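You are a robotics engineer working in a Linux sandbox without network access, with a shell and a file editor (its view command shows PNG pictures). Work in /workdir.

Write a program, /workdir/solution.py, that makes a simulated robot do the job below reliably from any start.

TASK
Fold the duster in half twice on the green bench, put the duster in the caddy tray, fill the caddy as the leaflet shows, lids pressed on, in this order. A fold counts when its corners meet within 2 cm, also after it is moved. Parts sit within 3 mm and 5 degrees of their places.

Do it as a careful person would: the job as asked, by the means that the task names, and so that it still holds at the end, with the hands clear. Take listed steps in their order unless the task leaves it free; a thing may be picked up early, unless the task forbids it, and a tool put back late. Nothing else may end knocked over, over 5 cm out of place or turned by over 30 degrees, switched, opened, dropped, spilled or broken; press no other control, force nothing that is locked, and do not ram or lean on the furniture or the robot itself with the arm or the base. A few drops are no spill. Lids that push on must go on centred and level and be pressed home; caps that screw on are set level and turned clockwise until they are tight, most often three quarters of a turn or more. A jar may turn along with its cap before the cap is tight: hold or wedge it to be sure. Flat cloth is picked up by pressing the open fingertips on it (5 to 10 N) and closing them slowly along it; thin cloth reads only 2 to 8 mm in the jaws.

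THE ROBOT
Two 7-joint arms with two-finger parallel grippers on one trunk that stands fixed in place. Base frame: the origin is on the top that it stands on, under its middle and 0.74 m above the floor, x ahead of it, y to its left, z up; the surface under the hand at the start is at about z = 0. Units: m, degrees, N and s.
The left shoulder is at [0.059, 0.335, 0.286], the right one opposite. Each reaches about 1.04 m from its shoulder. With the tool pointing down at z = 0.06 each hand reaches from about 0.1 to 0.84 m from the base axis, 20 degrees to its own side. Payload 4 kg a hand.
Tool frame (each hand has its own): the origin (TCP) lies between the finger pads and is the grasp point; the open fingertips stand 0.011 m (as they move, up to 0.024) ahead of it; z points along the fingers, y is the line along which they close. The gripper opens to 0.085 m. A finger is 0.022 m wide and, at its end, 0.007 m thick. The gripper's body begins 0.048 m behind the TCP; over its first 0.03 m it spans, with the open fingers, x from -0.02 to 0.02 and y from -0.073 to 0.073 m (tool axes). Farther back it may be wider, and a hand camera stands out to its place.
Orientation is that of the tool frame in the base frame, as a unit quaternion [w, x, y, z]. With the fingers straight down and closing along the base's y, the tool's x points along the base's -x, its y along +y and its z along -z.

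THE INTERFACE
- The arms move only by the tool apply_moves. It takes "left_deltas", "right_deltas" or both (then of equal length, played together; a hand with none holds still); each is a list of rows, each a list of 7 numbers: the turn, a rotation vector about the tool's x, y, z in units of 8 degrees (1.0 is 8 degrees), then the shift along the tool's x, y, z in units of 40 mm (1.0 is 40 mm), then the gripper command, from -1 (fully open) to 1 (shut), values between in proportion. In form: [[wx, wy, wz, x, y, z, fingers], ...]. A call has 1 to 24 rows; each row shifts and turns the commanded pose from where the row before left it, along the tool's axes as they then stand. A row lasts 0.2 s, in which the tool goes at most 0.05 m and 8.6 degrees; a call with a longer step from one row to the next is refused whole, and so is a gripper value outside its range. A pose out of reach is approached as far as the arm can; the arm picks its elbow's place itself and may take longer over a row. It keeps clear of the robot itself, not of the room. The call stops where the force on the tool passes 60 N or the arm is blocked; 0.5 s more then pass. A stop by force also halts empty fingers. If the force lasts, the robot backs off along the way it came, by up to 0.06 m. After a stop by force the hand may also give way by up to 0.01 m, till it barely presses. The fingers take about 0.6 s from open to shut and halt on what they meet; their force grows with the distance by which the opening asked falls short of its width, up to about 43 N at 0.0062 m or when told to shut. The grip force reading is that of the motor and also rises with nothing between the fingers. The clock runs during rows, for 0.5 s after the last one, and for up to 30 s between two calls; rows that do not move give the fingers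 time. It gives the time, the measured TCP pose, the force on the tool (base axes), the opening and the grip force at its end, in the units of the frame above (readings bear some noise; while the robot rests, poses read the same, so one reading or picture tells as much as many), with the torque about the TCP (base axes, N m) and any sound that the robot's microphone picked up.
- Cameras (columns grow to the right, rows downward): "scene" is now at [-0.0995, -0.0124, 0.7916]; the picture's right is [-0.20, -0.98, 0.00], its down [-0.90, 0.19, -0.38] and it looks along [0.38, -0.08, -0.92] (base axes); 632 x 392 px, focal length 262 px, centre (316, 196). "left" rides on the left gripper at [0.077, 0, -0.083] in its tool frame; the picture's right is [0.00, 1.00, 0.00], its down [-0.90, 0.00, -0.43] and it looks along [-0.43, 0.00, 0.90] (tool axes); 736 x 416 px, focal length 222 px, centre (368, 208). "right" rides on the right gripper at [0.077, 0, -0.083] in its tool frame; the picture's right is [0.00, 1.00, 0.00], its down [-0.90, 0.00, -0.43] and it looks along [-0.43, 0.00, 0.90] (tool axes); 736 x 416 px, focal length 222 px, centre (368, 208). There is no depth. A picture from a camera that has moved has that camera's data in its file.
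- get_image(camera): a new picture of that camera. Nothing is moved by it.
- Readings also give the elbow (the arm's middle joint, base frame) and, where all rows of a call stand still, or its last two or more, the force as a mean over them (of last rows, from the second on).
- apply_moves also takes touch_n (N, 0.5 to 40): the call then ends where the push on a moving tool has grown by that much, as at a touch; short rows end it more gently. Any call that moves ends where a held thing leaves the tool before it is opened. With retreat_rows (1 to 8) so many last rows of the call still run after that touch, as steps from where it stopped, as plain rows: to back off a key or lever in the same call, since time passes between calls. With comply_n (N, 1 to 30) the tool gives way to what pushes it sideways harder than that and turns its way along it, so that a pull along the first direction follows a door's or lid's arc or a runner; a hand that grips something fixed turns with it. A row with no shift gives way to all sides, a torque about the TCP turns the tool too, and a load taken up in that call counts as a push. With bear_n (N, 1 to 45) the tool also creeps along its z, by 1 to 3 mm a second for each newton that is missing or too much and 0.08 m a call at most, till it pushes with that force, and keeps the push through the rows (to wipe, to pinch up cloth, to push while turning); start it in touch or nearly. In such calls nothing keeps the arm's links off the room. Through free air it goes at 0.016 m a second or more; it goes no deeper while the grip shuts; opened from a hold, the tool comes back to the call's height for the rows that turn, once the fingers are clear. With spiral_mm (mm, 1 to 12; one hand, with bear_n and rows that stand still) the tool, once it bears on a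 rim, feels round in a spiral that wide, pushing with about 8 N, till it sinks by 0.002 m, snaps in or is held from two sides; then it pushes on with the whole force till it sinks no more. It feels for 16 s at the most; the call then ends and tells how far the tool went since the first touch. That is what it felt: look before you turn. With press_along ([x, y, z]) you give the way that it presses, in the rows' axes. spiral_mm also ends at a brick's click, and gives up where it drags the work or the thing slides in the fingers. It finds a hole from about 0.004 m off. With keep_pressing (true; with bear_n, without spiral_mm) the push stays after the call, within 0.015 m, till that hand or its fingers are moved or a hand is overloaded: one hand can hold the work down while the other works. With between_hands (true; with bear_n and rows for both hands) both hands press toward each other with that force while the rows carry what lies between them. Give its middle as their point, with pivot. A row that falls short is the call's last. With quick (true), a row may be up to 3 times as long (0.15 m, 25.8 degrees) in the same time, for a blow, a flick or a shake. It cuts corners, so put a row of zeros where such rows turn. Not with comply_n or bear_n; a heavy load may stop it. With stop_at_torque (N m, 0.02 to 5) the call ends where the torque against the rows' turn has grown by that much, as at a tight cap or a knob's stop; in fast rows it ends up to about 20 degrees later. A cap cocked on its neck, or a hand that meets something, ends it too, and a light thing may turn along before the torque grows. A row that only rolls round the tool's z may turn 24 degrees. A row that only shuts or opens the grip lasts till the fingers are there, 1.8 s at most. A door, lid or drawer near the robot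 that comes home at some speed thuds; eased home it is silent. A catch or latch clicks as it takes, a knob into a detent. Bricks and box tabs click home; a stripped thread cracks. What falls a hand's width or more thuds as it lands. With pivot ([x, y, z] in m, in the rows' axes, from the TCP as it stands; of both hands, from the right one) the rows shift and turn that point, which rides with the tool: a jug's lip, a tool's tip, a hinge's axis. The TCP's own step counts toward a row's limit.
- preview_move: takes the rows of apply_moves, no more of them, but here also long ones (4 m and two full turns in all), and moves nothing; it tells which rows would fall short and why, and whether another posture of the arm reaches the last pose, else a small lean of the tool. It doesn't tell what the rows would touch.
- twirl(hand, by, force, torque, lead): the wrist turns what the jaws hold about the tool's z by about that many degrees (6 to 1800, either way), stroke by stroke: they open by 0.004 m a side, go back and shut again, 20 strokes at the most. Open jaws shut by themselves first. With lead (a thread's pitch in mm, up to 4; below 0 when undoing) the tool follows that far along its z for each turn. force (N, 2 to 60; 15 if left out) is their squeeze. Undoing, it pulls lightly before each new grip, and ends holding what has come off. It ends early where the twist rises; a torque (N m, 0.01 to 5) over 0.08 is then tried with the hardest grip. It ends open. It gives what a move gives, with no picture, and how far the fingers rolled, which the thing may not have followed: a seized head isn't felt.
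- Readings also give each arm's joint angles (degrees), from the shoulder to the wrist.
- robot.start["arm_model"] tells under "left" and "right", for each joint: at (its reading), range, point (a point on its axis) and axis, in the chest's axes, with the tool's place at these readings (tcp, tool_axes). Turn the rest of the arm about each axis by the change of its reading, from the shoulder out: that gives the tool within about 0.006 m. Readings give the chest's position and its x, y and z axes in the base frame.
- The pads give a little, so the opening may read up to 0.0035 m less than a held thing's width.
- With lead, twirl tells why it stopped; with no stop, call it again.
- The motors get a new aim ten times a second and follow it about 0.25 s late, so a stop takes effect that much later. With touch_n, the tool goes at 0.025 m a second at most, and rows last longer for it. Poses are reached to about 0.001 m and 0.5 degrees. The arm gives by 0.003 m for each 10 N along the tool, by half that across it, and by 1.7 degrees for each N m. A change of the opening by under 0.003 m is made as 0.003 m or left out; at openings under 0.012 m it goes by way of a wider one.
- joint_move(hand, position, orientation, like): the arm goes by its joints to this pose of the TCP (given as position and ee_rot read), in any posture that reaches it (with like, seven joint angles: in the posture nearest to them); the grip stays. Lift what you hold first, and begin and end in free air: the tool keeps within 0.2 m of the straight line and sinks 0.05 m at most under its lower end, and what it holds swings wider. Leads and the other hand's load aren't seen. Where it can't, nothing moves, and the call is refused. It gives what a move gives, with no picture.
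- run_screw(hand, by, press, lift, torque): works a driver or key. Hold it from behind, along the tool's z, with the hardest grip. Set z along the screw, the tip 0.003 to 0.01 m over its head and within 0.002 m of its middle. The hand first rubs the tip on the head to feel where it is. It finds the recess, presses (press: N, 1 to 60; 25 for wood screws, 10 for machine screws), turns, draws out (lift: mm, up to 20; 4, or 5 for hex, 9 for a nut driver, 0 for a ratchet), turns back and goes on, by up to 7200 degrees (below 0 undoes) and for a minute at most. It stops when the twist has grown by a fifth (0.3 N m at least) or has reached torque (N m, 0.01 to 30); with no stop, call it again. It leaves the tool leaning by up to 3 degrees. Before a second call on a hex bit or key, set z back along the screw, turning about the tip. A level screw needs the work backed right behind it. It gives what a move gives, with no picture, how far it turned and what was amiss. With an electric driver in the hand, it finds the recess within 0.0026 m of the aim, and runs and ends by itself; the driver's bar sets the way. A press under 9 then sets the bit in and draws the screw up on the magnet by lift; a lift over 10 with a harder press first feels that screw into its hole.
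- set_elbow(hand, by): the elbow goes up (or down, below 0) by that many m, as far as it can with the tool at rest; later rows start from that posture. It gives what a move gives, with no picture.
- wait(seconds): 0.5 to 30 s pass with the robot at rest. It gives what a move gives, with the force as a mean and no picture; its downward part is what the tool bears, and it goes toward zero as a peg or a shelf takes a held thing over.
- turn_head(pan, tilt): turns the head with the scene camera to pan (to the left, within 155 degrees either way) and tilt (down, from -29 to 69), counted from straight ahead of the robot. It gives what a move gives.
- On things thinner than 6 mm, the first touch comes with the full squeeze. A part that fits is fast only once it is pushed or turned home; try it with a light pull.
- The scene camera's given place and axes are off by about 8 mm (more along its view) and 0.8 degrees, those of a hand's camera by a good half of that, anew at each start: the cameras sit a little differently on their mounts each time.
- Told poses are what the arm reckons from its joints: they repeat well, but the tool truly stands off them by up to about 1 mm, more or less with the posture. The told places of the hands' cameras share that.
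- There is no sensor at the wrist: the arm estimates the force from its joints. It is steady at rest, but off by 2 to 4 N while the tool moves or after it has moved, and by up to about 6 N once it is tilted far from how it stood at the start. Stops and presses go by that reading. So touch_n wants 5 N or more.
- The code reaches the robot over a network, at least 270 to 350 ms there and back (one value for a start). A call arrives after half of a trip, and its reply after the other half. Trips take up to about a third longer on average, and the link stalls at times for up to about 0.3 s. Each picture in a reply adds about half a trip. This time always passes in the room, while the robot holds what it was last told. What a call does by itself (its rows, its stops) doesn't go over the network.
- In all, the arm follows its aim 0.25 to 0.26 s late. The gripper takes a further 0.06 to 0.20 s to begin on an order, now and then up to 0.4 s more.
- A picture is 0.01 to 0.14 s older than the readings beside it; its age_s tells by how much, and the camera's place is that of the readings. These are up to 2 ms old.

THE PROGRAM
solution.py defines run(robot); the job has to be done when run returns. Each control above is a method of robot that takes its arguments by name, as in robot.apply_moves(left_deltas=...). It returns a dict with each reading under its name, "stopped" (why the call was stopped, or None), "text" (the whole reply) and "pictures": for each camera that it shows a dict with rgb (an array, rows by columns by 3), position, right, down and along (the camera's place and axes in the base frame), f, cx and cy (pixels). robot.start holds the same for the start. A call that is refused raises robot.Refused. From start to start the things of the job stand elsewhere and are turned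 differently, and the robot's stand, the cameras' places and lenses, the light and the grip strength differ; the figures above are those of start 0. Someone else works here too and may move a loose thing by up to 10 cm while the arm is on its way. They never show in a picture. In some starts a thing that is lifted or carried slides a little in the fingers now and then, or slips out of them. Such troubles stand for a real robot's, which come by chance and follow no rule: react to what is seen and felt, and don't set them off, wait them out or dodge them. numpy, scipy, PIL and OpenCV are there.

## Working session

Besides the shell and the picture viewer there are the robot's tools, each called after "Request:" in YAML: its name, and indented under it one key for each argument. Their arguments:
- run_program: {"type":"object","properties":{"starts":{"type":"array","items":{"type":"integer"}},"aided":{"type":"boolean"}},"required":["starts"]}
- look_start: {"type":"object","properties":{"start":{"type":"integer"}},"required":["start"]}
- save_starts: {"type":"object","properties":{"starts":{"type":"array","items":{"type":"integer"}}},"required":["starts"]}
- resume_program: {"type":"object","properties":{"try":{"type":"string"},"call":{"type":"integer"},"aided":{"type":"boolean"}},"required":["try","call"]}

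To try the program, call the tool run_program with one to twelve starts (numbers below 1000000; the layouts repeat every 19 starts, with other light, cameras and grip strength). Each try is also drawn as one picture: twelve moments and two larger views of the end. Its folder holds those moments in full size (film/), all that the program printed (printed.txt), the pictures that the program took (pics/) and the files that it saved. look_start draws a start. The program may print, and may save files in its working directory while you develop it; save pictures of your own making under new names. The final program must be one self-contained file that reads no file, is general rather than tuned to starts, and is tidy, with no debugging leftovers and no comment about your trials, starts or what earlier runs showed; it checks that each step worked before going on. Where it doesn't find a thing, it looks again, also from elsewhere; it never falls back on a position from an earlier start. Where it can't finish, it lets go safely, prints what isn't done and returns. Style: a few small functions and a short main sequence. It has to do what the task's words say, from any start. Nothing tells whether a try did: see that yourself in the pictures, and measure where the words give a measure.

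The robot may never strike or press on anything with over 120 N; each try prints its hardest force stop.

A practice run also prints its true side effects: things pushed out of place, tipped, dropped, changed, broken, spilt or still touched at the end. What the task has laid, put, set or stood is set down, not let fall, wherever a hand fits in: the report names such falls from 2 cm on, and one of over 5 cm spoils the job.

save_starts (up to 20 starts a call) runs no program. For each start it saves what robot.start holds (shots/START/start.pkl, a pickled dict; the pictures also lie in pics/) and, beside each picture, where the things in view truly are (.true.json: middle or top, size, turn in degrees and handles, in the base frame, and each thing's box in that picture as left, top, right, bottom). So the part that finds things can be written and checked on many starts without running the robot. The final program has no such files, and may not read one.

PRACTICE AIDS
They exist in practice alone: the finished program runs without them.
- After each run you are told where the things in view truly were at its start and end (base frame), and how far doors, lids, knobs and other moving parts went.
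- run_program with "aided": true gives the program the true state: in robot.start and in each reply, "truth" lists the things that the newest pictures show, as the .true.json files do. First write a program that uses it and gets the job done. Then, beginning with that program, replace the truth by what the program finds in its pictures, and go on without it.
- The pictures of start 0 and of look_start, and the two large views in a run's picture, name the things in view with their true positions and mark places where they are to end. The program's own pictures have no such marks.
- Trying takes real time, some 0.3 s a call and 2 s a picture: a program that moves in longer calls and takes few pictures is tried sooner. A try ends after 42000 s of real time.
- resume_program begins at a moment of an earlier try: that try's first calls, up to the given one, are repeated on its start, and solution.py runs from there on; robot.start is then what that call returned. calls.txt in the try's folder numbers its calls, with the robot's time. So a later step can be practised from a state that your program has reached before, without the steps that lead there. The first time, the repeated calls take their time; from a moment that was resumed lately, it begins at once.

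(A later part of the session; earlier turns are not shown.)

```bash
cd /workdir && cat src/80_cloth_see.py && cat dev/t_gate.py && cat src/90_main.py
```

```text
# ---------------------------------------------------------------- seeing the duster

SIDE = 0.292
CELL = 0.001


@dataclass
class Corner:
    """A corner of the duster's outline, with the directions of the two sides that leave it."""
    point: np.ndarray
    sides: np.ndarray
    hemmed: bool = False

    def sides_by(self, direction):
        """Its sides, first the hem that runs more nearly in this direction."""
        return self.sides[np.argsort(-self.sides @ direction)] if self.hemmed else self.sides


def redness(rgb):
    """How much of the hem's colour there is; nothing for any mix of yellow and green."""
    return rgb @ np.float32([1.67, -2.4, 1.15]) / (rgb[..., 0] + 0.15)


def meeting(points, directions):
    """The points at which two lines come closest to each other."""
    along = np.linalg.lstsq(directions.T * [1, -1], points[1] - points[0], rcond=None)[0]
    return points + along[:, None] * directions


def right_angles(picture):
    """The places at which two straight hems meet squarely, as if they lay a little above the bench."""
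    hem = (redness(cv2.GaussianBlur(picture.rgb, (0, 0), 0.7)) > 0.25) & (picture.free > 0)
    for ring in cv2.findContours(hem.astype(np.uint8), cv2.RETR_LIST, cv2.CHAIN_APPROX_NONE)[0]:
        ring = picture.on_level(ring[:, 0], 0.03)
        middles, ends = (np.array([np.roll(ring, k, axis=0), np.roll(ring, -k, axis=0)]) - ring for k in (12, 24))
        spread, straight = angle_between(*ends), angle_between(middles, ends).max(axis=0) < 14
        tips = (spread == ndimage.minimum_filter1d(spread, 25, mode="wrap")) & (np.cross(*ends)[:, 2] < 0)
        for i in np.flatnonzero(tips & straight & (np.abs(spread - 82) < 36)):
            yield Corner(ring[i], unit(ends[:, i]), True)


def raised_corners(pictures):
    """The true corners of the duster that any two of these pictures show standing clear of the bench."""
    sightings = [(picture.camera[:3, 3], corner) for picture in pictures for corner in right_angles(picture)]
    for (eye, a), (other_eye, b) in itertools.combinations(sightings, 2):
        tips = meeting(np.array([eye, other_eye]), np.array([a.point - eye, b.point - other_eye]))
        if norm(tips[0] - tips[1]) < 0.003 and 0.015 < tips[0, 2] < 0.08 and angle_between(a.sides, b.sides).max() < 30:
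            yield Corner(tips.mean(axis=0), unit(a.sides + b.sides), True)


class TopView:
    """The duster seen from straight above. What is not at the given height shifts between pictures and drops out."""

    def __init__(self, pictures, middle, reach=0.3, height=0.002):
        steps = np.arange(-reach, reach, CELL)
        self.origin = level(middle, height) - [reach, reach, 0]
        grid = level(middle, height) + np.stack(np.meshgrid(steps, steps, [0], indexing="ij"), -1)[:, :, 0]
        pixels = [p.project(grid) for p in pictures]
        seen = np.array([grown(p.free, -2)[p.cells(px)] for p, px in zip(pictures, pixels)])
        rgb = np.array([sample(cv2.GaussianBlur(p.rgb, (0, 0), 0.5), px) for p, px in zip(pictures, pixels)])
        warmth = np.where(seen, (np.maximum(rgb[..., 0], 1.22 * rgb[..., 1]) + 0.04) / (rgb[..., 2] + 0.04), 9).min(axis=0)
        beside = ndimage.minimum_filter(cv2.blur(warmth, (5, 5)), 13)
        warm = (warmth > np.minimum(1.15 + 0.72 * beside, 2.45)) & grown(grown(warmth > 2.45, -2), 7) & seen.any(axis=0)
        found = blobs(grown(grown(warm, -1), 1), 600)
        if not found:
            raise Trouble("the duster is not in view")
        self.mask = ndimage.binary_fill_holes(grown(grown(found[0], 4), -4))
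        self.whole = np.pad(seen.any(axis=0)[3:-3, 3:-3], 3)[grown(self.mask, 3)].all()
        self.seen = seen.any(axis=0)
        self.flat_hem = np.where(seen, redness(rgb), 1).min(axis=0)
        self.any_hem = np.where(seen, redness(rgb), 0).max(axis=0)
        self.light = np.where(seen, rgb[..., 1] / np.median(rgb[:, self.mask, 1], axis=1)[:, None, None], 9).min(axis=0)
        self.middle = self.points(np.argwhere(self.mask)).mean(axis=0)
        self.area = self.mask.sum() * (CELL / SIDE) ** 2    # as a share of the flat duster's
        self.heaped, self.open = self.area < 0.35, self.area > 0.6
        ring = max(cv2.findContours(self.mask.astype(np.uint8), cv2.RETR_EXTERNAL, cv2.CHAIN_APPROX_NONE)[0], key=len)
        ring = ndimage.gaussian_filter1d(self.points(ring[:, 0, ::-1]), 1.5, axis=0, mode="wrap")
        run = np.r_[0, np.cumsum(norm(np.diff(ring, axis=0)))]
        self.outline = np.transpose([np.interp(np.arange(0, run[-1], CELL), run, column) for column in ring.T])

    def points(self, cells):
        return self.origin + np.c_[cells * CELL, np.zeros(len(cells))]

    def at(self, image, points):
        return sample(image, (points - self.origin)[..., 1::-1] / CELL)

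    def corner(self, i, near, far):
        """Where the outline's stretches from near to far cells before and after its point i meet."""
        ends = self.outline[(i + np.array([[near, far], [-near, -far]])) % len(self.outline)]
        sides = unit(ends[:, 1] - ends[:, 0])
        return Corner(meeting(ends[:, 0], sides)[0], sides)

    def corner_towards(self, direction):
        return self.corner(np.argmax(self.outline @ direction), 14, 45)

    @cached_property
    def corners(self):
        """The outline's right-angled corners. A hemmed one is a true corner of the cloth that lies flat on the bench."""
        steps = unit(self.outline - np.roll(self.outline, 12, axis=0))
        bend = np.cross(steps, np.roll(steps, -12, axis=0))[:, 2]
        corners = []
        for i in np.flatnonzero((bend > 0.75) & (bend == ndimage.maximum_filter1d(bend, 25, mode="wrap"))):
            corner = self.corner(i, 5, 19)
            along, depth = np.meshgrid(np.arange(0.005, 0.02, 0.002), np.arange(0.001, 0.006, 0.001))
            hem = [self.at(self.flat_hem, corner.point + along[..., None] * a + depth[..., None] * b).max(axis=0).mean()
                   for a, b in (corner.sides, corner.sides[::-1])]
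            hemmed = self.hemmed_at(corner.point) if self.open else min(hem) > max(0.22, 0.65 * max(hem))
            if abs(angle_between(*corner.sides) - 95) < 18 and norm(corner.point - self.outline[i]) < 0.006:
                corners.append(replace(corner, hemmed=hemmed))
        return corners

    @cached_property
    def quad(self):
        """Where four straight sides fitted to the outline meet: near right, near left, far left and far right."""
        centre, _, angle = cv2.minAreaRect(np.float32(self.outline[:, :2] / CELL))
        local = ((self.outline - level(centre) * CELL) @ turn(Z, (angle + 45) % 90 - 45))[:, :2]
        local /= local.max(axis=0)
        lines = []
        for k, sign in ((1, -1), (0, -1), (1, 1), (0, 1)):
            side = self.outline[(sign * local[:, k] > np.abs(local[:, 1 - k])) & (np.abs(local[:, 1 - k]) < 0.85)]
            dx, dy, x, y = cv2.fitLine(np.float32(side[:, :2] / CELL), cv2.DIST_HUBER, 0, 0.01, 0.01).ravel()
            lines.append(np.cross((x, y, 1), (dx, dy, 0)))
        meetings = np.cross(lines, np.roll(lines, -1, axis=0))
        return meetings / meetings[:, 2:] * [CELL, CELL, 0]

    @property
    def size(self):
        """The lengths of the near, left, far and right side."""
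        return norm(np.roll(self.quad, -1, axis=0) - self.quad)

    @property
    def blunt(self):
        """How much each corner falls short of the straight sides."""
        return norm(self.outline[:, None, :2] - self.quad[:, :2]).min(axis=0)

    @property
    def waviness(self):
        """How far the outline strays from the straight sides, away from the corners."""
        ends = np.roll(self.quad, -1, axis=0)
        off = np.abs(np.cross(unit(ends - self.quad), self.outline[:, None] - ends)[..., 2]).min(axis=1)
        return off[norm(self.outline[:, None] - self.quad).min(axis=1) > 0.03].max(initial=0)

    @cached_property
    def hem_depth(self):
        """How far inside the outline a hem lies at most."""
        depth = ndimage.distance_transform_edt(self.mask)[self.any_hem > 0.25]
        return np.sort(np.r_[np.zeros(20), depth])[-20] * CELL

    @cached_property
    def rim(self):
        """For each millimetre of the outline its outward normal, and whether it shows a hem."""
        normals = np.cross(unit(np.roll(self.outline, -4, axis=0) - np.roll(self.outline, 4, axis=0)), Z)
        hem = np.max([self.at(self.any_hem, self.outline - inset * normals) for inset in np.arange(-0.002, 0.008, 0.001)], axis=0)
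        return normals, hem > 0.2

    def hemmed_at(self, point):
        return np.roll(self.rim[1], 19 - np.argmin(norm(self.outline - point)))[:39].mean() > 0.88

    def folds(self):
        """The normals of those parts of the outline that show no hem."""
        return self.rim[0][~self.rim[1]]

    def slack(self, corner):
        """By how much the distances from a corner to the other true corners miss those of a flat duster."""
        spans = np.array([norm(other.point - corner.point) for other in self.corners if other.hemmed])
        return np.abs(spans[:, None] - SIDE * np.sqrt([0, 1, 2])).min(axis=1).sum() * corner.hemmed

    @property
    def flaws(self):
        """2 if a corner is missing, 1 if the duster is only creased, 0 if it lies quite flat."""
        return 2 if sum(corner.hemmed for corner in self.corners) < 4 else int(self.area < 0.988)

    @property
    def tucked_under(self):
        """Whether the duster lies open, with folds in its outline but no flap on top."""
        return bool(self.open and self.hem_depth < 0.02 and len(self.folds()) > 25)

    def tucks(self):
        """For each corner that lies under the open duster: the nearest point of its fold, the way out, and how deep it lies."""
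        seen = np.array([c.point for c in self.corners if c.hemmed])
        if not self.open or self.hem_depth > 0.02 or len(seen) < 2:
            return
        quarters = np.round([(bearing(p - self.middle) - bearing(seen[0] - self.middle)) / 90 for p in seen]).astype(int) % 4
        square = np.array([heading(90 * k) for k in range(4)]) * SIDE / np.sqrt(2)
        model, found = square[quarters] - square[quarters].mean(axis=0), seen - seen.mean(axis=0)
        square = square @ turn(Z, bearing((np.sum(model * found), np.cross(model, found)[:, 2].sum()))).T
        places = square + (seen - square[quarters]).mean(axis=0)
        if norm(places[quarters] - seen).max() < 0.02:
            for k in set(range(4)) - set(quarters):
                fold = self.outline[np.argmin(norm(self.outline - places[k]))]
                yield fold, unit(places[k] - fold + 0.05 * square[k]), norm(places[k] - fold)

    def hem_ends(self):
        """Where straight stretches of hem begin along the outline, as if the cloth had corners there."""
        normals, hemmed = self.rim
        for sign in (1, -1):
            ahead = (np.arange(len(hemmed))[:, None] + sign * np.arange(40)) % len(hemmed)
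            outward = unit(normals[ahead].sum(axis=1))
            straight = (hemmed[ahead] & (angle_between(normals[ahead], outward[:, None]) < 35)).mean(axis=1) > 0.85
            for i in np.flatnonzero(straight & ~np.roll(straight, sign)):
                for j in ahead[i, [16, 36]]:
                    yield Corner(self.outline[j], np.array([sign * np.cross(Z, outward[j]), -outward[j]]))

    def one_hem(self, a, b):
        """Whether the outline runs as one hem, fairly straight, between these two of its points."""
        i, j = sorted(np.argmin(norm(self.outline - point)) for point in (a, b))
        between = min(self.rim[1][i:j], np.r_[self.rim[1][j:], self.rim[1][:i]], key=len)
        return between.mean() > 0.8 and norm(a - b) > 0.85 * CELL * len(between)

    def plain(self, corner, along, inward):
        """Whether the cloth shows no other edge or fold where a pinch beside a corner would take it."""
        depths = np.arange(0.014, 0.07, 0.002)[:, None]
        patch = corner.point + depths * inward + np.arange(0.014, 0.03, 0.002)[:, None, None] * along
        beyond = corner.point + depths * inward - (0.005 + 0.25 * depths) * along
        shading = self.at(self.light, patch).mean(axis=0)
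        return (self.at(self.mask, patch).min() > 0.5 and self.at(self.any_hem, patch).max() < 0.25
                and np.abs(shading[3:] - shading[:-3]).max() < 0.07 and not (corner.hemmed and self.at(self.mask, beyond).any()))

    def flat_from(self, edge, sides):
        """Whether a whole edge lies flat, and the sides that leave it in these directions do so to beyond their middles."""
        along, inward, steps = unit(edge[1] - edge[0]), unit(sides.sum(axis=0)), np.linspace(0, 1, 60)[:, None]

        def border(image, inset):
            a, b = edge + inset * (inward + [along, -along])
            return self.at(image, np.concatenate([a + 0.165 * steps * sides[0], b + 0.165 * steps * sides[1], a + steps * (b - a)]))

        hem = np.max([border(self.any_hem, inset) for inset in np.arange(-0.003, 0.009, 0.001)], axis=0)
        shading = self.at(self.light, edge[0] + steps * (edge[1] - edge[0]) + np.arange(0.012, 0.11, 0.002)[:, None, None] * inward)
        return (abs(norm(edge[1] - edge[0]) - SIDE) < 0.012 and np.abs(angle_between(sides, along) - 90).max() < 7
                and border(self.mask, 0.008).min() > 0.5 > border(self.mask, -0.008).max() and np.mean(hem > 0.2) > 0.92
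                and np.median(np.abs(shading[3:] - shading[:-3]).max(axis=0)) < 0.14)

    @cached_property
    def middle_line(self):
        """The ends of the line for the first fold, if one half of the duster lies flat; else None."""
        for edge, other in (self.quad[[[2, 3], [1, 0]]], self.quad[[[1, 0], [2, 3]]]):
            if self.flat_from(edge, unit(other - edge)):
                return edge + SIDE / 2 * unit(other - edge)
        return None

    @cached_property
    def layers(self):
        """2 or 4 if the duster lies neatly folded once or twice; else None."""
        for layers, sizes, short in ((2, (1, 1, 2, 2), 0.021), (4, (1, 1, 1, 1), 0.016)):
            if (self.waviness < 0.012 and self.hem_depth < short
                    and np.abs(np.sort(self.size) - np.multiply(sizes, SIDE / 2) - 0.003).max() < 0.014):
                return layers
        return None
import sys; sys.path.insert(0,'/workdir/dev')
from views import *
def reach(picture,tips):
    along=unit(level(tips[0]-tips[1])); out=np.arange(0.08,0.16,0.001)[:,None]; res=[]
    for side in (-1,1):
        strips=level(tips[0],0.004)+side*out*np.cross(Z,along)-np.arange(0,0.02,0.004)[:,None,None]*along
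        red=redness(sample(picture.rgb,picture.project(strips)))>0.25
        res.append(np.median(out[red.argmax(axis=1)]))
    return np.array(res)
for run in sorted(sum([glob.glob(f'/workdir/runs/{x}_start*') for x in sys.argv[1:]],[])):
    L=open(run+'/log.txt').read()
    if ' L 2 ' not in L: continue
    r,L=opened(run); i=L.rindex('VIEW',0,L.index(' L 2 ')); M=L[i:]
    m=list(re.finditer(r'pinched (\d+) .*?(\[\[.*\]\])',M[:M.find('hung')]))
    if not m: continue
    m=m[-1]; j=[j for j,x in enumerate(r.shots) if x['cam']=='left' and x['call']<=int(m[1])][-1]; p=r.pic(j); tips=tips_of(r.rig)
    g=re.findall(r'GAP (\d+)',M)[:2]
    print(run.split('/')[-1].replace('_start','/'),re.search(r'(\[\d+,\d+,\d+,\d+\]) bl (\S+) w (\d+) hem (\d+).*GAP (\S+)',M.splitlines()[0]).expand(r'\1 w\3 h\4 \5'),(reach(p,tips)*1000).round().astype(int),'r'*('regrip' in M[:M.find('hung')]),*g)


# ---------------------------------------------------------------- the job

def spot_caddy(rig):
    """Roughly where the caddy is, by the head's camera."""
    for pan in (None, -20, 20, -55, 55):
        if pan:
            rig.state = rig.robot.turn_head(pan=pan, tilt=66)
        with suppress(Trouble):
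            return search_station([look(rig, "scene")], (0.42, -0.1, 0), 0.3, 0.012)
    raise Trouble("the caddy is not in view")


def take_bearings(rig, hand, doubt):
    """Look at the caddy from several sides, to learn where it is and how the hand's camera sits. Gives the pictures."""
    for lower in (0, 0.015, -0.02):
        pictures, tools = zip(*[(view(rig, hand, np.subtract(place, (0, 0, lower, 0, 0))), rig.tool(hand)) for place in SURVEY[hand]])
        with suppress(Trouble):
            if doubt > 0.01:
                rig.room.caddy = search_station(pictures, rig.room.caddy[:3, 3], 0.04, 0.004)
            calibrate(rig, hand, pictures, tools, doubt)
            return pictures
    raise Trouble(f"the caddy is not clearly seen by the {hand} hand")


def look_round(rig):
    """Find the caddy, the leaflet and the parts. Gives where the duster is."""
    caddy = spot_caddy(rig)
    rig.room, rig.parts = Room(caddy, caddy), leaflet_parts()
    duster = spot_duster(rig)
    clear_of_shelf = (caddy[0, 3] + 0.02, 1, 1)
    rig.glide({h: [pose(np.minimum(level(rig.tool(h)[:3, 3], 0.24), clear_of_shelf), downward())] for h in HANDS})
    rig.travel("left", pose(beside(rig, 0.4, 0.5) + 0.2 * Z, downward(0, -15)))
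    pictures = take_bearings(rig, "right", 0.02)
    find_leaflet(rig.room, pictures)
    survey(rig, rig.parts, pictures)
    stand_back(rig, -0.3)
    take_bearings(rig, "left", 0.0005)
    rig.travel("left", pose(level(duster, 0.25) - 0.06 * Y, downward(200, -15)))
    return duster


def fill_caddy(rig):
    """Put every part in its place, in the leaflet's order."""
    stand_aside(rig)
    survey(rig, rig.parts, views(rig, SURVEY[HAND]))
    for part in rig.parts:
        fit_part(rig, part)
    let_go(rig, HAND)
    xnote(rig)


def run(robot):
    robot = Spy(robot)  #dev
    rig, left_to_do = Rig(robot), "fold the duster and put it in the tray, fill the caddy"
    try:
        do_duster(rig, look_round(rig))
        left_to_do = "fill the caddy"
        fill_caddy(rig)
        print("The duster lies folded in the tray and the caddy is filled.")
    except Trouble as trouble:
        log('END', trouble)
        put_down(rig)
        print(f"Not done: {left_to_do} ({trouble}).")
    except Exception: import traceback; log('CRASH', traceback.format_exc())  #dev
```

```bash
cd /workdir && cat src/10_geom.py src/20_arm.py src/30_rig.py
```

```text
import itertools
from contextlib import suppress
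from copy import copy
from dataclasses import dataclass, replace
from functools import cached_property

import cv2
import numpy as np
from numpy.linalg import inv
from scipy import ndimage, optimize
from scipy.spatial.transform import Rotation, Slerp

X, Y, Z = np.eye(3)
HANDS = ("left", "right")


class Trouble(Exception):
    """A step did not work out."""


class Slipped(Trouble):
    """What the fingers held has left them."""


class NoRoom(Trouble):
    """A step cannot be made in this way; nothing has been touched."""


# ---------------------------------------------------------------- geometry

def norm(v):
    return np.linalg.norm(v, axis=-1)


def unit(v):
    v = np.asarray(v, float)
    return v / np.maximum(norm(v), 1e-12)[..., None]


def turn(axis, degrees):
    return Rotation.from_rotvec(unit(axis) * np.radians(degrees)).as_matrix()


def pose(position, rotation=np.eye(3)):
    frame = np.eye(4)
    frame[:3, :3], frame[:3, 3] = rotation, position
    return frame


def shifted(frame, by):
    moved = frame.copy()
    moved[..., :3, 3] += by
    return moved


def raised(frame, height):
    return shifted(frame, Z * max(height - frame[2, 3], 0))


def spun(degrees, axis=Z):
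    return pose((0, 0, 0), turn(axis, degrees))


def about(point, motion):
    return pose(point) @ motion @ pose(-point)


def apply(frame, points):
    return np.asarray(points) @ np.swapaxes(frame[..., :3, :3], -1, -2) + (
        frame[..., None, :3, 3] if frame.ndim > 2 else frame[:3, 3])


def turned_by(frame):
    return np.degrees(np.arccos(np.clip((np.trace(frame[..., :3, :3], axis1=-2, axis2=-1) - 1) / 2, -1, 1)))


def angle_between(a, b):
    return np.degrees(np.arccos(np.clip(np.sum(unit(a) * unit(b), -1), -1, 1)))


def heading(degrees):
    return turn(Z, degrees) @ X


def bearing(v):
    return np.degrees(np.arctan2(v[1], v[0]))


def level(point, height=0.0):
    return np.array([point[0], point[1], height])


def downward(yaw=0.0, lean=0.0, roll=0.0):
    """Tool axes with the fingers down. The camera looks towards `yaw`; `lean` tips the fingers that way too."""
    return Rotation.from_euler("ZXY", [yaw, roll, -lean], degrees=True).as_matrix() * [-1, 1, -1]


def spaced(frames, speed, spin, ease=True):
    """Cut a path of poses per hand into rows of 0.2 s that all hands play together."""
    legs = [np.maximum(norm(np.diff(f[:, :3, 3], axis=0)) / speed, np.degrees(Rotation.from_matrix(
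        np.swapaxes(f[:-1, :3, :3], 1, 2) @ f[1:, :3, :3]).magnitude()) / spin) for f in frames]
    times = np.r_[0, np.cumsum(np.max(legs, axis=0) + 1e-5)]
    count = int(np.ceil(times[-1] / 0.2 * (4 / 3 if ease else 1)))
    middle = np.arange(count) + 0.5
    pace = np.minimum(1, np.minimum(middle, count - middle) * 4 / count) if ease else np.ones(count)
    when = np.minimum(np.r_[0, np.cumsum(pace)] / pace.sum() * times[-1], times[-1])
    paths = []
    for f in frames:
        path = np.tile(np.eye(4), (count + 1, 1, 1))
        path[:, :3, :3] = Slerp(times, Rotation.from_matrix(f[:, :3, :3]))(when).as_matrix()
        path[:, :3, 3] = np.transpose([np.interp(when, times, f[:, k, 3]) for k in range(3)])
        paths.append(path)
    return paths


def rough_rows(*paths):
    """Paths cut finely enough to plan with."""
    return spaced([np.array([p[0], *p]) for p in paths], 0.15, 50, ease=False)


# ---------------------------------------------------------------- the arms and the room

FULL_OPEN = 0.085


def fingertip(opening):
    """How far the fingertips stand ahead of the TCP."""
    return float(np.interp(opening, [0, 0.02, 0.04, 0.06, 0.075, 0.085], [0.0245, 0.0242, 0.0227, 0.0195, 0.0153, 0.011]))


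def hand_balls(opening):
    """The gripper and its camera as balls (x, y, z, radius) in the tool frame."""
    half, tip = opening / 2, fingertip(opening)
    finger = [(x, half + 0.004 + 0.12 * back, tip - 0.004 - back, 0.004 + 0.12 * back)
              for back in (0, 0.008, 0.017, 0.027) for x in (-0.007 + 0.12 * back, 0.007 - 0.12 * back)]
    finger += [(0, half + 0.014, tip - 0.045, 0.015), (0, 0.034 + half / 2, tip - 0.07, 0.017),
               (0, 0.05, -0.078, 0.02), (0.05, 0.028, -0.16, 0.032), (0.085, 0.01, -0.09, 0.027)]
    finger = np.array(finger)
    return np.vstack([finger, finger * [1, -1, 1, 1], [(0, 0, -0.085, 0.039), (0, 0, -0.125, 0.042)]])


class Arm:
    """Kinematics of one arm; every method takes whole batches of joint angles."""

    def __init__(self, model, chest):
        self.zero = np.radians(model["at"])
        self.low, self.high = np.radians(model["range"]).T
        self.points, self.axes = np.add(model["point"], chest), unit(model["axis"])
        self.tool = pose(np.add(model["tcp"], chest), Rotation.from_matrix(np.transpose(model["tool_axes"])).as_matrix())
        self.twists = np.zeros((7, 4, 4))
        self.twists[:, :3, :3] = np.cross(np.eye(3), self.axes[:, None])
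        self.twists[:, :3, 3] = np.cross(self.points, self.axes)

    def forward(self, q):
        angle = (q - self.zero)[..., None, None]
        links = np.eye(4) + np.sin(angle) * self.twists + (1 - np.cos(angle)) * (self.twists @ self.twists)
        for i in range(1, 7):
            links[:, i] = links[:, i - 1] @ links[:, i]
        points = (links[..., :3, :3] @ self.points[..., None])[..., 0] + links[..., :3, 3]
        return links[:, 6] @ self.tool, points, (links[..., :3, :3] @ self.axes[..., None])[..., 0]

    def solve(self, goal, q, rounds):
        """Move the joints as little as possible towards the goal, as the arm itself does."""
        for _ in range(rounds):
            tool, points, axes = self.forward(q)
            twist = Rotation.from_matrix(goal[:3, :3] @ np.swapaxes(tool[:, :3, :3], 1, 2)).as_rotvec()
            error = np.c_[goal[:3, 3] - tool[:, :3, 3], 0.3 * twist]
            if norm(error).max() < 3e-4:
                break
            effect = np.concatenate([np.cross(axes, tool[:, None, :3, 3] - points), 0.3 * axes], axis=2)
            step = (effect @ np.linalg.solve(np.swapaxes(effect, 1, 2) @ effect + 1e-4 * np.eye(6), error[..., None]))[..., 0]
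            q = np.clip(q + step / np.maximum(1, np.abs(step).max(1, keepdims=True) / 0.4), self.low, self.high)
        return q, norm(error) < 1e-3

    def postures(self, goal):
        """A spread of elbow-up postures that reach the goal."""
        seeds = np.random.default_rng(0).uniform([-90, 10, -60, 60, -120, -20, -170], [90, 60, 60, 120, 120, 90, 170], (60, 7))
        q, reached = self.solve(goal, np.radians(seeds), 30)
        return q[reached & (self.forward(q)[1][:, 3, 2] > 0.33)]

    def slack(self, q):
        """Degrees left to the nearest joint stop or to the stretched elbow."""
        left = np.degrees(np.minimum(q - self.low, self.high - q))
        return (left - [8, 5, 8, 3, 8, 5, 8]).min(axis=-1).clip(max=np.degrees(q[..., 3]) - 18)

    def elbow_up(self, tools):
        """Shoulder, elbow and wrist for tool poses, with the elbow as high as it goes."""
        shoulder, wrist = self.points[1], apply(tools, [(0, 0, -0.31)])[:, 0]
        upper, fore = norm(self.points[[3, 5]] - self.points[[1, 3]])
        span, along = norm(wrist - shoulder)[:, None], unit(wrist - shoulder)
        ahead = (upper ** 2 - fore ** 2 + span ** 2) / (2 * span)
        aside = unit(Z - along[:, 2:] * along) * np.sqrt(np.maximum(upper ** 2 - ahead ** 2, 0))
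        return np.stack([shoulder + 0 * wrist, shoulder + ahead * along + aside, wrist], axis=1)


def arm_balls(joints, tool, hand):
    """The links from shoulder over elbow to wrist, and the hand, as balls: centres per posture, and radii."""
    ends = np.concatenate([joints, apply(tool, [(0, 0, -0.142)])], axis=1)
    share = np.linspace(0, 1, 7)[:, None]
    links = [ends[:, k, None] * (1 - share) + ends[:, k + 1, None] * share for k in range(3)]
    radii = np.r_[np.linspace(0.06, 0.072, 7), np.linspace(0.06, 0.046, 7), np.linspace(0.05, 0.045, 7), hand[:, 3]]
    return np.concatenate(links + [apply(tool, hand[:, :3])], axis=1), radii


def box_distance(points, low, high):
    outside = np.maximum(np.subtract(low, points), points - np.asarray(high))
    return norm(np.maximum(outside, 0)) + np.minimum(outside.max(axis=-1), 0)


@dataclass
class Room:
    """The furniture, which stands in a fixed way round the board, and the caddy on that board."""
    board: np.ndarray
    caddy: np.ndarray
    leaflet: tuple = (-0.33, 0.28)    # from where to where along the bench the leaflet may stand

    def distance(self, points):
        p, c = points - self.board[:3, 3], (points - self.caddy[:3, 3]) @ self.caddy[:3, :3]
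        boxes = [(p, (0.028, -0.6, 0.66), (0.4, 0.49, 2)),                                                       # wall shelves
                 (p, (0.12, 0.42, 0.60), (0.4, 0.47, 2)), (p, (0.12, -0.44, 0.60), (0.4, -0.39, 2)),             # their brackets
                 (p, (0.14, 0.77, -1), (0.4, 1.3, 0.27)), (p, (-0.2, 0.66, -1), (0.07, 0.75, 0.02)),             # the next table's things
                 (p, (-0.21, -0.283, -1), (0.11, 0.187, 0.012)), (c, (-0.098, -0.18, -1), (0.098, 0.0, 0.028)),  # board, deck
                 (c, (-0.098, -0.022, -1), (0.098, -0.016, 0.04)), (c, (-0.098, 0.174, -1), (0.098, 0.18, 0.04)),    # tray walls
                 (c, (-0.098, -0.022, -1), (-0.092, 0.18, 0.04)), (c, (0.092, -0.022, -1), (0.098, 0.18, 0.04)),
                 (p, (-1, -1, 0.3), (0.4, -0.56, 2)),                                                            # room for the elbow
                 (points, (-0.2, -0.045, -1), (0.05, 0.045, 1))]                                                 # the head's post
        leaflet = np.maximum(box_distance(p, (0.127, self.leaflet[0], -1), (0.4, self.leaflet[1], 0.27)),
                             (p - [0.127, 0, 0]) @ unit([-0.265, 0, 0.145]))
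        return np.min([box_distance(*box) for box in boxes] + [leaflet, 0.377 - p[..., 0], p[..., 1] + 0.577, p[..., 2]], axis=0)


def ball_gap(centres, radii, others, other_radii):
    """Smallest gap between two sets of balls, per posture."""
    square = (centres ** 2).sum(-1)[..., None] + (others ** 2).sum(-1)[..., None, :] - 2 * centres @ np.swapaxes(others, -1, -2)
    return (np.sqrt(np.maximum(square, 0)) - radii[:, None] - other_radii).min(axis=(-1, -2))


class Rig:
    """The robot with what it knows of its surroundings: it plans, moves and looks."""

    def __init__(self, robot):
        self.robot, self.state = robot, robot.start
        self.arms = {h: Arm(robot.start["arm_model"][h], robot.start["chest position"]) for h in HANDS}
        self.opening = dict.fromkeys(HANDS, FULL_OPEN)      # the opening last asked for
        self.mount = {}                                     # corrections before and after a camera's told place
        self.white = {}                                     # each camera's white balance
        self.room, self.parts, self.heard = None, [], []

    def tool(self, hand):
        w, x, y, z = self.state[hand + "_ee_rot"]
        return pose(self.state[hand + "_position"], Rotation.from_quat([x, y, z, w]).as_matrix())

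    def joints(self, hand):
        return np.radians(self.state[hand + "_joint angles"])

    def width(self, hand):
        return self.state[hand + "_grip_width"]

    def force(self, hand):
        return np.array(self.state[hand + "_wrist_force"])

    # planning

    def body(self, hand, q):
        tool, points, _ = self.arms[hand].forward(q)
        return arm_balls(points[:, [1, 3, 5]], tool, hand_balls(self.opening[hand]))

    def gaps(self, centres, radii, ignore=()):
        """Smallest gap from sets of balls to the room and the loose things."""
        distances = [self.room.distance(centres)]
        for part in self.parts:
            if part.frame is not None and part not in ignore:
                distances.append(part.shape.solids[0].distance(apply(inv(part.frame), centres)))
        return (np.min(distances, axis=0) - radii).min(axis=-1)

    def own_gaps(self, centres, radii):
        """Smallest gap from an arm to both shoulder columns and to itself."""
        columns = np.array([self.arms[h].points[1] - Z * z for h in HANDS for z in np.arange(0, 0.29, 0.04)])
        return np.minimum(ball_gap(centres[:, 11:], radii[11:], columns, np.full(len(columns), 0.056)),
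                          ball_gap(centres[:, 21:], radii[21:], centres[:, :7], np.full(7, 0.055)))

    def clearance(self, hand, q, ignore=()):
        """Smallest gap to the room, the loose things and the robot itself, per posture. Parts or hands may be ignored."""
        centres, radii = self.body(hand, q)
        gaps, other = [self.gaps(centres, radii, ignore), self.own_gaps(centres, radii)], HANDS[hand == "left"]
        if other not in ignore:
            gaps.append(ball_gap(centres, radii + 0.01, *self.body(other, self.joints(other)[None])))
        return np.min(gaps, axis=0)

    def stances(self, holds, square):
        """Poses for a series of holds, each of which gives per hand the place of the shut fingertips, yaw, lean and roll.

        As far as reach and room demand, a hand leans and rolls further, by the same all through; a square hand only leans.
        Also gives the worst shortfall, in metres."""
        hands, shut = list(holds[0]), hand_balls(0.02)[hand_balls(0.02)[:, 2] < -0.015]

        def poses(extra):
            return [np.array([pose(tip, downward(yaw, lean + more[0], roll + more[1])) @ pose(-Z * fingertip(0))
                              for tip, yaw, lean, roll in (hold[hand] for hold in holds)])
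                    for hand, more in zip(hands, extra.reshape(-1, 2) * [1, not square])]

        def shortfalls(extra):
            bodies, short = [], []
            for hand, tools in zip(hands, poses(extra)):
                joints = self.arms[hand].elbow_up(tools)
                centres, radii = arm_balls(joints, tools, shut)
                span = norm(joints[:, 2] - joints[:, 0])
                short += [span - 0.68, 0.31 - span, 0.012 - (self.room.distance(centres) - radii).min(axis=1)]
                bodies += [centres, radii]
            return np.maximum(short + ([0.03 - ball_gap(*bodies)] if len(hands) > 1 else []), 0).ravel()

        extra = optimize.least_squares(lambda x: np.r_[x, 5000 * shortfalls(x)], np.zeros(2 * len(hands)), max_nfev=40).x
        return [dict(zip(hands, frames)) for frames in zip(*poses(extra))], shortfalls(extra).max()

    def follow(self, hand, q, rows, gap, ignore=()):
        """Trace rows from each posture; gives the postures on the way and the joint slack (below 0: no good)."""
        arm, trace, fine = self.arms[hand], [q], np.ones(len(q), bool)
        for frame in rows[1:]:
            q = q.copy()
            if fine.any():
                q[fine], fine[fine] = arm.solve(frame, q[fine], 6)
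            fine &= np.abs(q - trace[-1]).max(axis=1) < 0.45
            trace.append(q)
        trace, ramp = np.stack(trace, axis=1), 0.003 * (np.arange(len(rows)) - 2)
        slack = np.where(fine, arm.slack(trace[:, 1:]).min(axis=1), -1)
        for i in np.flatnonzero(slack > 0):
            gaps = self.clearance(hand, trace[i], ignore)
            if (gaps < np.minimum(gap, np.minimum(gaps[0] + ramp, max(gaps[-1], 0.007) + ramp[::-1]))).any():
                slack[i] = -1
        return trace, slack

    def traces(self, hand, rows, ignore=()):
        """The ways in which the arm can play these rows, best first, and their merits."""
        arm, q = self.arms[hand], self.arms[hand].postures(rows[0])
        q = q[(arm.slack(q) > 0) & (self.clearance(hand, q, ignore) > 0.002)] if len(q) else q
        if len(q) == 0:
            return q[:, None], []
        trace, slack = self.follow(hand, q, rows, -0.002, ignore)
        elbows = arm.forward(trace.reshape(-1, 7))[1][:, 3].reshape(len(q), -1, 3)
        merit = (np.minimum(slack, 20) + 40 * elbows[:, 0, 2] + 400 * self.room.distance(elbows).min(axis=1).clip(max=0.125)
                 - 3 * np.abs(q - self.joints(hand)).max(axis=1))
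        order = [i for i in np.argsort(-merit) if slack[i] > 0]
        return trace[order], merit[order]

    def way(self, hand, frames, ignore=()):
        """A clear way to the first pose, in a posture from which straight moves lead through the others, or None.

        It has three parts: straight legs, postures to swing through, and straight legs again."""
        here, q, work = self.tool(hand), self.joints(hand)[None], rough_rows(frames)[0]
        for top in (0, 0.1, 0.135, 0.17, 0.22):
            legs = [raised(here, top), raised(frames[0], top), frames[0]]
            trace, slack = self.follow(hand, q, rough_rows([here, *legs])[0], 0.012)
            if slack[0] > 0 and self.follow(hand, trace[:, -1], work, -0.002, ignore)[1][0] > 2:
                return legs, [], []
        for start, end in ((0.15, 0.15), (0.15, 0), (0, 0.15), (0.25, 0.15)):
            trace, slack = self.follow(hand, q, rough_rows([here, raised(here, start)])[0], 0.012)
            goals = self.traces(hand, rough_rows([raised(frames[0], end), *frames])[0], ignore)[0][:, 0]
            if (slack[0] > 0 or start == 0) and (swings := self.swing_route(hand, trace[0, -1], goals)):
                return [raised(here, start)], swings, [raised(frames[0], end), frames[0]]
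        return None

    def paired_postures(self, paths):
        """Postures from which both arms can play their paths together without meeting."""
        options = [self.traces(h, rows, ignore=HANDS) for h, rows in zip(HANDS, rough_rows(*(paths[h] for h in HANDS)))]
        bodies = [[self.body(h, trace[::2]) for trace in traces[:20]] for h, (traces, _) in zip(HANDS, options)]
        best, chosen = -np.inf, None
        for (i, left), (j, right) in itertools.product(*map(enumerate, bodies)):
            merit = options[0][1][i] + options[1][1][j]
            if merit + 30 > best and (gap := ball_gap(*left, *right).min()) > 0.012 and merit + min(500 * gap, 30) > best:
                best, chosen = merit + min(500 * gap, 30), {"left": options[0][0][i, 0], "right": options[1][0][j, 0]}
        return chosen

    def swing_route(self, hand, q, goals):
        """Postures, joined by clear joint moves, that lead from one to any of the goal postures."""
        if len(goals) == 0:
            return None
        arm, rng = self.arms[hand], np.random.default_rng(1)
        gaps = [self.clearance(hand, p[None])[0] for p in (q, goals[0])]

        def clear(a, b, margin):
            path = np.linspace(a, b, 3 + int(np.abs(b - a).max() / 0.06))
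            away = np.minimum(np.abs(path - q).max(axis=1), np.abs(path[:, None] - np.array(goals)).max(axis=2).min(axis=1))
            return (self.clearance(hand, path) > np.minimum(margin, min(gaps) - 0.004 + 0.1 * away)).all()

        for goal in goals[:8]:
            if clear(q, goal, 0.025):
                return [goal]
        for margin in (0.025, 0.008):
            trees = [[q]], [[goal] for goal in goals[:8]]    # routes that lead away from either end
            for attempt in range(500):
                middle = q + rng.random() * (goals[attempt % len(goals[:8])] - q) + np.radians([0, -15, 0, 0, 0, 0, 0])
                via = np.clip(middle + rng.normal(0, 0.15 + attempt / 700, 7), arm.low + 0.2, arm.high - 0.2)
                if self.clearance(hand, via[None])[0] > margin:
                    nearest = [sorted(tree, key=lambda route: len(route) + 2 * norm(route[-1] - via))[:2] for tree in trees]
                    out, back = (next((route + [via] for route in routes if clear(route[-1], via, margin)), None) for routes in nearest)
                    if out and back:
                        return out[1:-1] + back[::-1]
                    if out or back:
                        trees[not out].append(out or back)
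        return None

    # moving

    def command(self, hand):
        return 1 - 2 * self.opening[hand] / FULL_OPEN

    def play(self, rows, **options):
        """Run rows, and make sure that nothing cut them short but a touch or a seat that they felt for."""
        for first in range(0, len(next(iter(rows.values()))), 24):
            self.state = self.robot.apply_moves(
                **{h + "_deltas": np.asarray(r, float)[first:first + 24].tolist() for h, r in rows.items()}, **options)
            self.heard.append(str(self.state.get("heard")))
            stop = self.state["stopped"] or next((f"{k}: {v}" for k, v in self.state.items() if "out of reach" in k), None)
            if stop and ("as much as was asked" in stop or "it sank" in stop):
                return True
            if stop:
                raise (Slipped if "left the tool" in stop else Trouble)(stop)
        return False

    def glide(self, paths, speed=0.15, spin=30, **options):
        """Move hands together along straight legs, starting and ending gently. Tells whether a touch ended it."""
        frames = spaced([np.array([self.tool(h), *p]) for h, p in paths.items()], speed, spin, ease="touch_n" not in options)
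        rows = {}
        for hand, path in zip(paths, frames):
            steps = inv(path[:-1]) @ path[1:]
            rows[hand] = np.c_[Rotation.from_matrix(steps[:, :3, :3]).as_rotvec(degrees=True) / 8, steps[:, :3, 3] / 0.04,
                               np.full(len(steps), self.command(hand))]
        return self.play(rows, **options)

    def jaws(self, openings, rows=1, **options):
        """Bring the fingers to these openings, spread over so many rows."""
        moves = {}
        for hand, opening in openings.items():
            before = 1 - 2 * min(self.width(hand), FULL_OPEN) / FULL_OPEN
            self.opening[hand] = opening
            moves[hand] = np.c_[np.zeros((rows, 6)), np.linspace(before, self.command(hand), rows + 1)[1:].clip(-1, 1)]
        self.play(moves, **options)

    def swing(self, hand, goal):
        """Go to a posture by the joints, in pieces short enough to stay near the straight line."""
        q = self.joints(hand)
        tools = self.arms[hand].forward(np.linspace(q, goal, 15))[0]
        line = np.linspace(tools[0, :3, 3], tools[-1, :3, 3], 15)
        if norm(tools[:, :3, 3] - line).max() > 0.14 or tools[:, 2, 3].min() < line[:, 2].min() - 0.035:
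            self.swing(hand, (q + goal) / 2)
            return self.swing(hand, goal)
        x, y, z, w = Rotation.from_matrix(tools[-1, :3, :3]).as_quat().tolist()
        try:
            self.state = self.robot.joint_move(hand=hand, position=tools[-1, :3, 3].tolist(), orientation=[w, x, y, z],
                                               like=np.degrees(goal).tolist())
        except self.robot.Refused as refusal:
            raise Trouble(f"joint move refused: {refusal}") from None
        if self.state["stopped"]:
            raise Trouble(self.state["stopped"])

    def go(self, hand, way):
        before, swings, after = way
        if len(before) and np.abs(np.array(before) - self.tool(hand)).max() > 0.002:
            self.glide({hand: before}, 0.2, 40)
        for q in swings:
            self.swing(hand, q)
        if len(after):
            self.glide({hand: after}, 0.2, 40)

    def travel(self, hand, *frames, ignore=()):
        """Go through free air to the first pose, ready to go on through the others."""
        if not (way := self.way(hand, frames, ignore)):
            raise NoRoom(f"the {hand} arm has no clear way to {frames[0][:3, 3].round(2)}")
        self.go(hand, way)

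    def line_up(self, paths):
        """Bring one hand or both to the start of their paths."""
        if len(paths) == 1:
            return self.travel(*paths, *next(iter(paths.values())))
        goals = self.paired_postures(paths)
        for hand in HANDS:
            if not goals or not (swings := self.swing_route(hand, self.joints(hand), [goals[hand]])):
                raise NoRoom("the arms cannot work together there")
            self.go(hand, ([], swings, paths[hand][:1]))

    def settle(self, hand, frame, within=0.0005):
        """Take out what is left of the error after a move."""
        for _ in range(3):
            error = inv(self.tool(hand)) @ frame
            if norm(error[:3, 3]) < within and Rotation.from_matrix(error[:3, :3]).magnitude() < 12 * within:
                return
            self.glide({hand: [frame]}, 0.05, 15)
```

```bash
cd /workdir && cat dev/notes.py dev/exp16.py dev/exp20.py dev/exp27.py dev/build.sh dev/seq.py dev/views.py; ls runs | tail -30
```

```text
STARTS={0: [0.4246, 0.1769, 0.2967], 1: [0.4418, 0.1262, 0.2593], 2: [0.4563, 0.056, 0.2677], 3: [0.4394, 0.1358, 0.2863], 4: [0.4511, 0.089, 0.2742], 5: [0.4522, 0.0832, 0.3067], 6: [0.3758, 0.0249, 0.2672], 7: [0.4154, 0.1979, 0.2984], 8: [0.3738, 0.0318, 0.3255], 9: [0.4453, 0.1134, 0.2506], 10: [0.5443, 0.2646, 0.2614], 11: [0.4461, 0.1124, 0.2299], 12: [0.5435, 0.009, 0.3041], 13: [0.4335, 0.1531, 0.2801], 14: [0.5361, 0.0898, 0.2304], 15: [0.3685, 0.0771, 0.3325], 16: [0.4225, 0.181, 0.3017], 17: [0.4461, 0.1124, 0.2301], 18: [0.5351, 0.0937, 0.2929]}
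def which(rig): return min(STARTS,key=lambda s:norm(np.subtract(STARTS[s],rig.robot.start['left_position'])))
def mm(a): return str(np.round(np.array(a)*1000).astype(int).tolist()).replace(', ',',')
def tc(rig):
    t=true_things(rig,'duster') if rig.robot.truth else None
    return (np.array(t[0]['own_corners']),t[0]) if t else (None,None)
def cnote(rig,tag,hands,cam='left'):
    if not rig.robot.truth: return
    rig.robot.get_image(camera=cam); C,t=tc(rig)
    if C is None: return
    log('   ',tag,rig.robot.n,[rig.width(h) for h in hands],mm(C-tips_of(rig,list(hands))[0]*[1,1,0]))
def vnote(rig,view):
    C,t=tc(rig); s=''; layers=view.layers
    if C is not None:
        D=norm(C[:,None]-C); s=f"open {t['lies_open']} "
        if layers==2: s+='GAP '+mm([np.sort(D[i])[1] for i in (1,3)])+' z'+mm(C[:,2])
        elif layers==4 or D.max()<.08: s+='GAP '+mm(D.max())+' '+mm(C-C[2]*[1,1,0])
        elif t['lies_open']>.8: s+='off '+mm([norm((C-q)[:,:2]).min() for q in view.quad])+' z'+mm(C[:,2])+' '+''.join('h' if c.hemmed else '-' for c in view.corners)
        else: s+=' '.join(f"{np.argmin(norm(C-c.point))}{'h' if c.hemmed else '-'}{norm(C-c.point).min()*1000:.0f}" for c in view.corners)
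    log('VIEW',rig.robot.n,'t',round(rig.robot.t),'L',layers,mm(view.middle[:2]-[0,rig.room.board[1,3]]),*([mm(view.size),'bl',mm(view.blunt),'w',mm(view.waviness),'hem',mm(view.hem_depth)] if view.waviness<.03 else []),s)
def truth_of(rig,part,m):
    T=rig.robot.truth or []; T=T['things'] if isinstance(T,dict) else T
    T=[t for t in T if t['name'].split()[-1]==part.name.split()[-1] and t['name'].split()[0] in('small','polish','shine') and ('bottle' not in part.name or part.name in t['name'])]
    return min(T,key=lambda t:norm(m-t['centre'])) if T else None
def note(rig,tag,part,frame,q,ref):
    m=part.middle(frame); T=truth_of(rig,part,m)
    log(' ',tag,rig.robot.n,'q',round(q,2),'d',((m-part.middle(ref))*1000).round(1),'ang',round(angle_between(frame[:3,2],ref[:3,2]),1),*(['true-est',((T['centre']-m)*1000).round(1),'tilt',T['tilt']] if T else []))
def xnote(rig):
    if not rig.robot.truth: return log('DONE',round(rig.robot.t))
    rig.robot.get_image(camera='scene'); T=rig.robot.truth; c=np.array([t for t in T if t['name']=='care caddy'][0]['centre']); out=[]
    for p in rig.parts:
        g=level(c)+p.middle(p.home); t=truth_of(rig,p,g); out.append(f"{norm(g-t['centre'])*1000:.0f}/{t['tilt']}" if t else '?')
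    C,t=tc(rig); log('DONE',round(rig.robot.t),*out,*(['gap',mm(norm(C[:,None]-C).max()),mm(np.subtract(t['centre'],c))] if t else []))
def pnote(rig,part):
    if not rig.robot.truth: return
    if part.frame is None: return log('  est none',part.name)
    m=part.middle(part.frame); T=truth_of(rig,part,m)
    log('  est',part.name,mm(m-rig.room.board[:3,3]),'tilt',round(angle_between(part.frame[:3,2],Z)),'dir',round(bearing(part.frame[:3,2])),*(['true-est',mm(T['centre']-m),T['tilt'],T['yaw']] if T else []))
EX={'n':0}
_overview=overview
def overview(*a,**k):
    EX['n']+=1
    if EX['n']>20: raise SystemExit
    return _overview(*a,**k)
def fill_caddy(rig): pass
_run=run
def run(robot):
    import resource
    with suppress(SystemExit): _run(robot)
    log('RSS',resource.getrusage(resource.RUSAGE_SELF).ru_maxrss//1000)
EX={'n':0}
_overview=overview
def overview(*a,**k):
    EX['n']+=1
    if EX['n']>30: raise SystemExit
    return _overview(*a,**k)
_run=run
def run(robot):
    import resource
    with suppress(SystemExit): _run(robot)
    log('RSS',resource.getrusage(resource.RUSAGE_SELF).ru_maxrss//1000)
import fcntl
def pop():
    with open('/workdir/dev/queue.txt','r+') as f:
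        fcntl.flock(f,fcntl.LOCK_EX); L=f.read().splitlines(); f.seek(0); f.truncate(); f.write('\n'.join(L[1:])+'\n')
    return L[0].split()
EX=dict(t0=5,t1=15,f=5,o=42,a=9,b=27,again=0)
def stow(rig, view):
    corner = view.quad[np.argmax(view.quad @ view.folds().sum(axis=0))]
    way = unit(level(corner - view.middle))
    def held(point, height, angle, tilt):
        return {"right": (level(point, height), angle + 270, 0, -tilt)}
    path = (-0.1, 0.175, 0.09, -70, 20), (-0.08, 0.072, 0.09, -62, 25), (0.002, 0.031, 0.06, -34, 28), (0.05, 0.022, 0.031, -38, 25)
    grip, shut, *moves = holding(rig, [held(corner - EX['a']/1000 * way, 0, bearing(way), EX['t0']), held(corner - EX['b']/1000 * way, 0.005, bearing(way), EX['t1']),
                                       held(corner, 0.03, bearing(way), 15),
                                       *(held(apply(rig.room.caddy, (x, y, 0)), *rest) for x, y, *rest in path)], square=True)
    off = stepped(moves[-1], 0.008 * heading(-45), 0.012 * heading(-45) + 0.02 * Z, 0.06 * Z)
    stand_aside(rig)
    come_down(rig, view, grip, moves + off, EX['o']/1000)
    log('  force',rig.force('right'))
    shut_on(rig, ["right"], EX['f'], shut); cnote(rig, '# right', ["right"], 'right')
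    carry(rig, moves[:1], 0.08); cnote(rig, '# right', ["right"], 'right')
    carry(rig, moves[1:3], 0.08); cnote(rig, '# right', ["right"], 'right')
    carry(rig, moves[3:], 0.07); cnote(rig, '# right', ["right"], 'right')
@guarded
def run(robot):
    src,*args=pop(); rig,m=resumed(robot,src); log('ACT',','.join(args)); EX.update({a.split('=')[0]:float(a.split('=')[1]) for a in args})
    view=overview(rig,m); vnote(rig,view); stow(rig,view)
#!/bin/bash
cd /workdir; cat $(ls src/*.py | grep -v 99_) dev/devlib.py "$@" > solution.py; python3 -m py_compile solution.py
python3 dev/dups.py; python3 -m pyflakes solution.py 2>/dev/null | grep -i undefined; true
# seq.py RUN [starts] : one line per try with the course of the cloth work
import sys,re,glob
for run in sorted(glob.glob(f'runs/{sys.argv[1]}_start*'),key=lambda r:int(r.split('start')[1])):
    s=run.split('start')[1]
    if sys.argv[2:] and s not in sys.argv[2:]: continue
    out=[]
    for l in open(run+'/log.txt'):
        l=re.sub(r'^\[ *\d+\]','',l).strip()
        if m:=re.match(r'VIEW (\d+) t \d+ L (\w+)(.*)',l):
            o=re.search(r'open ([\d.]+)',l); g=re.search(r'GAP (\S+)',l)
            out.append(f"{m[1]}:"+(f"L{m[2]}" if m[2]!='None' else '')+(f"g{g[1]}" if g else o[1][1:] if o and o[1][0]=='0' else o[1] if o else '')+(h[1] if (h:=re.search(r'\] ([h-]+)$',l)) else ''))
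        elif l.startswith('DONE'): out.append(l)
        elif l.startswith('drag'): out.append('d')
        elif l.startswith('hung 0'): out.append('S')
        elif l.startswith('ACT'): out.append(l[4:])
        elif l.startswith(('TROUBLE','END','CRASH')): out.append('!'+('slip' if 'left the tool' in l else 'empty' if 'nothing' in l else ' '.join(l.split()[2:6])))
    out=[x for i,x in enumerate(out) if not i or x!=out[i-1]]
    print(s,' '.join(out)[:700])
# calibrated overviews of recorded runs, cached: for key,P,d in views('029','030')
import sys,re,os; sys.path.insert(0,'/workdir/dev')
from t_top import *
def pair(r,n):
    I=[i for i,x in enumerate(r.shots) if x['cam']=='left' and x['call']<=n][-2:]
    d=[t for t in r.shots[I[-1]]['truth'] or [] if t['name']=='duster']
    return [r.pic(i) for i in I],(d[0] if d else None)
def opened(run):
    r=Rec(ns,run); L=open(run+'/log.txt').read(); v=np.array(eval(re.search(r'calibrate left (\[.*?\])',L)[1]))/1000
    i=[i for i,x in enumerate(r.shots) if x['cam']=='left'][0]; p=r.pic(i)
    r.rig.mount['left']=pose(apply(r.rig.tool('left'),CAMERA)-p.camera[:3,3]),nudge(v[3:])
    return r,L
def centre(P,d): return d['centre'] if d else TopView(P,P[1].camera[:3,3]*[1,1,0]).middle
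def views(*runs):
    for run in sorted(sum([glob.glob(f'/workdir/runs/{x}_start*') for x in runs],[])):
        if "calibrate left" not in open(run+"/log.txt").read(): continue
        r,L=opened(run)
        for n in map(int,re.findall(r'VIEW (\d+)',L)):
            P,d=pair(r,n); yield f"{run.split('start')[1]}/{n}",P,d
if __name__=='__main__':   # views.py RUN cols scale S:calls
    out=[]
    for arg in sys.argv[4:]:
        s,cs=arg.split(':'); r,L=opened(f'runs/{sys.argv[1]}_start{s}')
        for n in map(int,cs.split(',')):
            P,d=pair(r,n); V=TopView(P,centre(P,d)); out.append(show(V,P[1:],d and d['own_corners'],text=f'{s}/{n}'))
    k=float(sys.argv[3]); cv2.imwrite('v/a.png',cv2.resize(grid(out,int(sys.argv[2])),None,fx=k,fy=k,interpolation=cv2.INTER_AREA))
063_start164
063_start168
063_start170
063_start183
064_start183
065_start183
066_start183
067_start183
068_start183
069_start183
070_start183
071_start0
071_start10
071_start11
071_start13
071_start14
071_start2
071_start4
071_start5
071_start6
071_start7
071_start8
071_start9
072_start10
073_start10
074_start10
075_start10
076_start170
077_start170
078_start170
```

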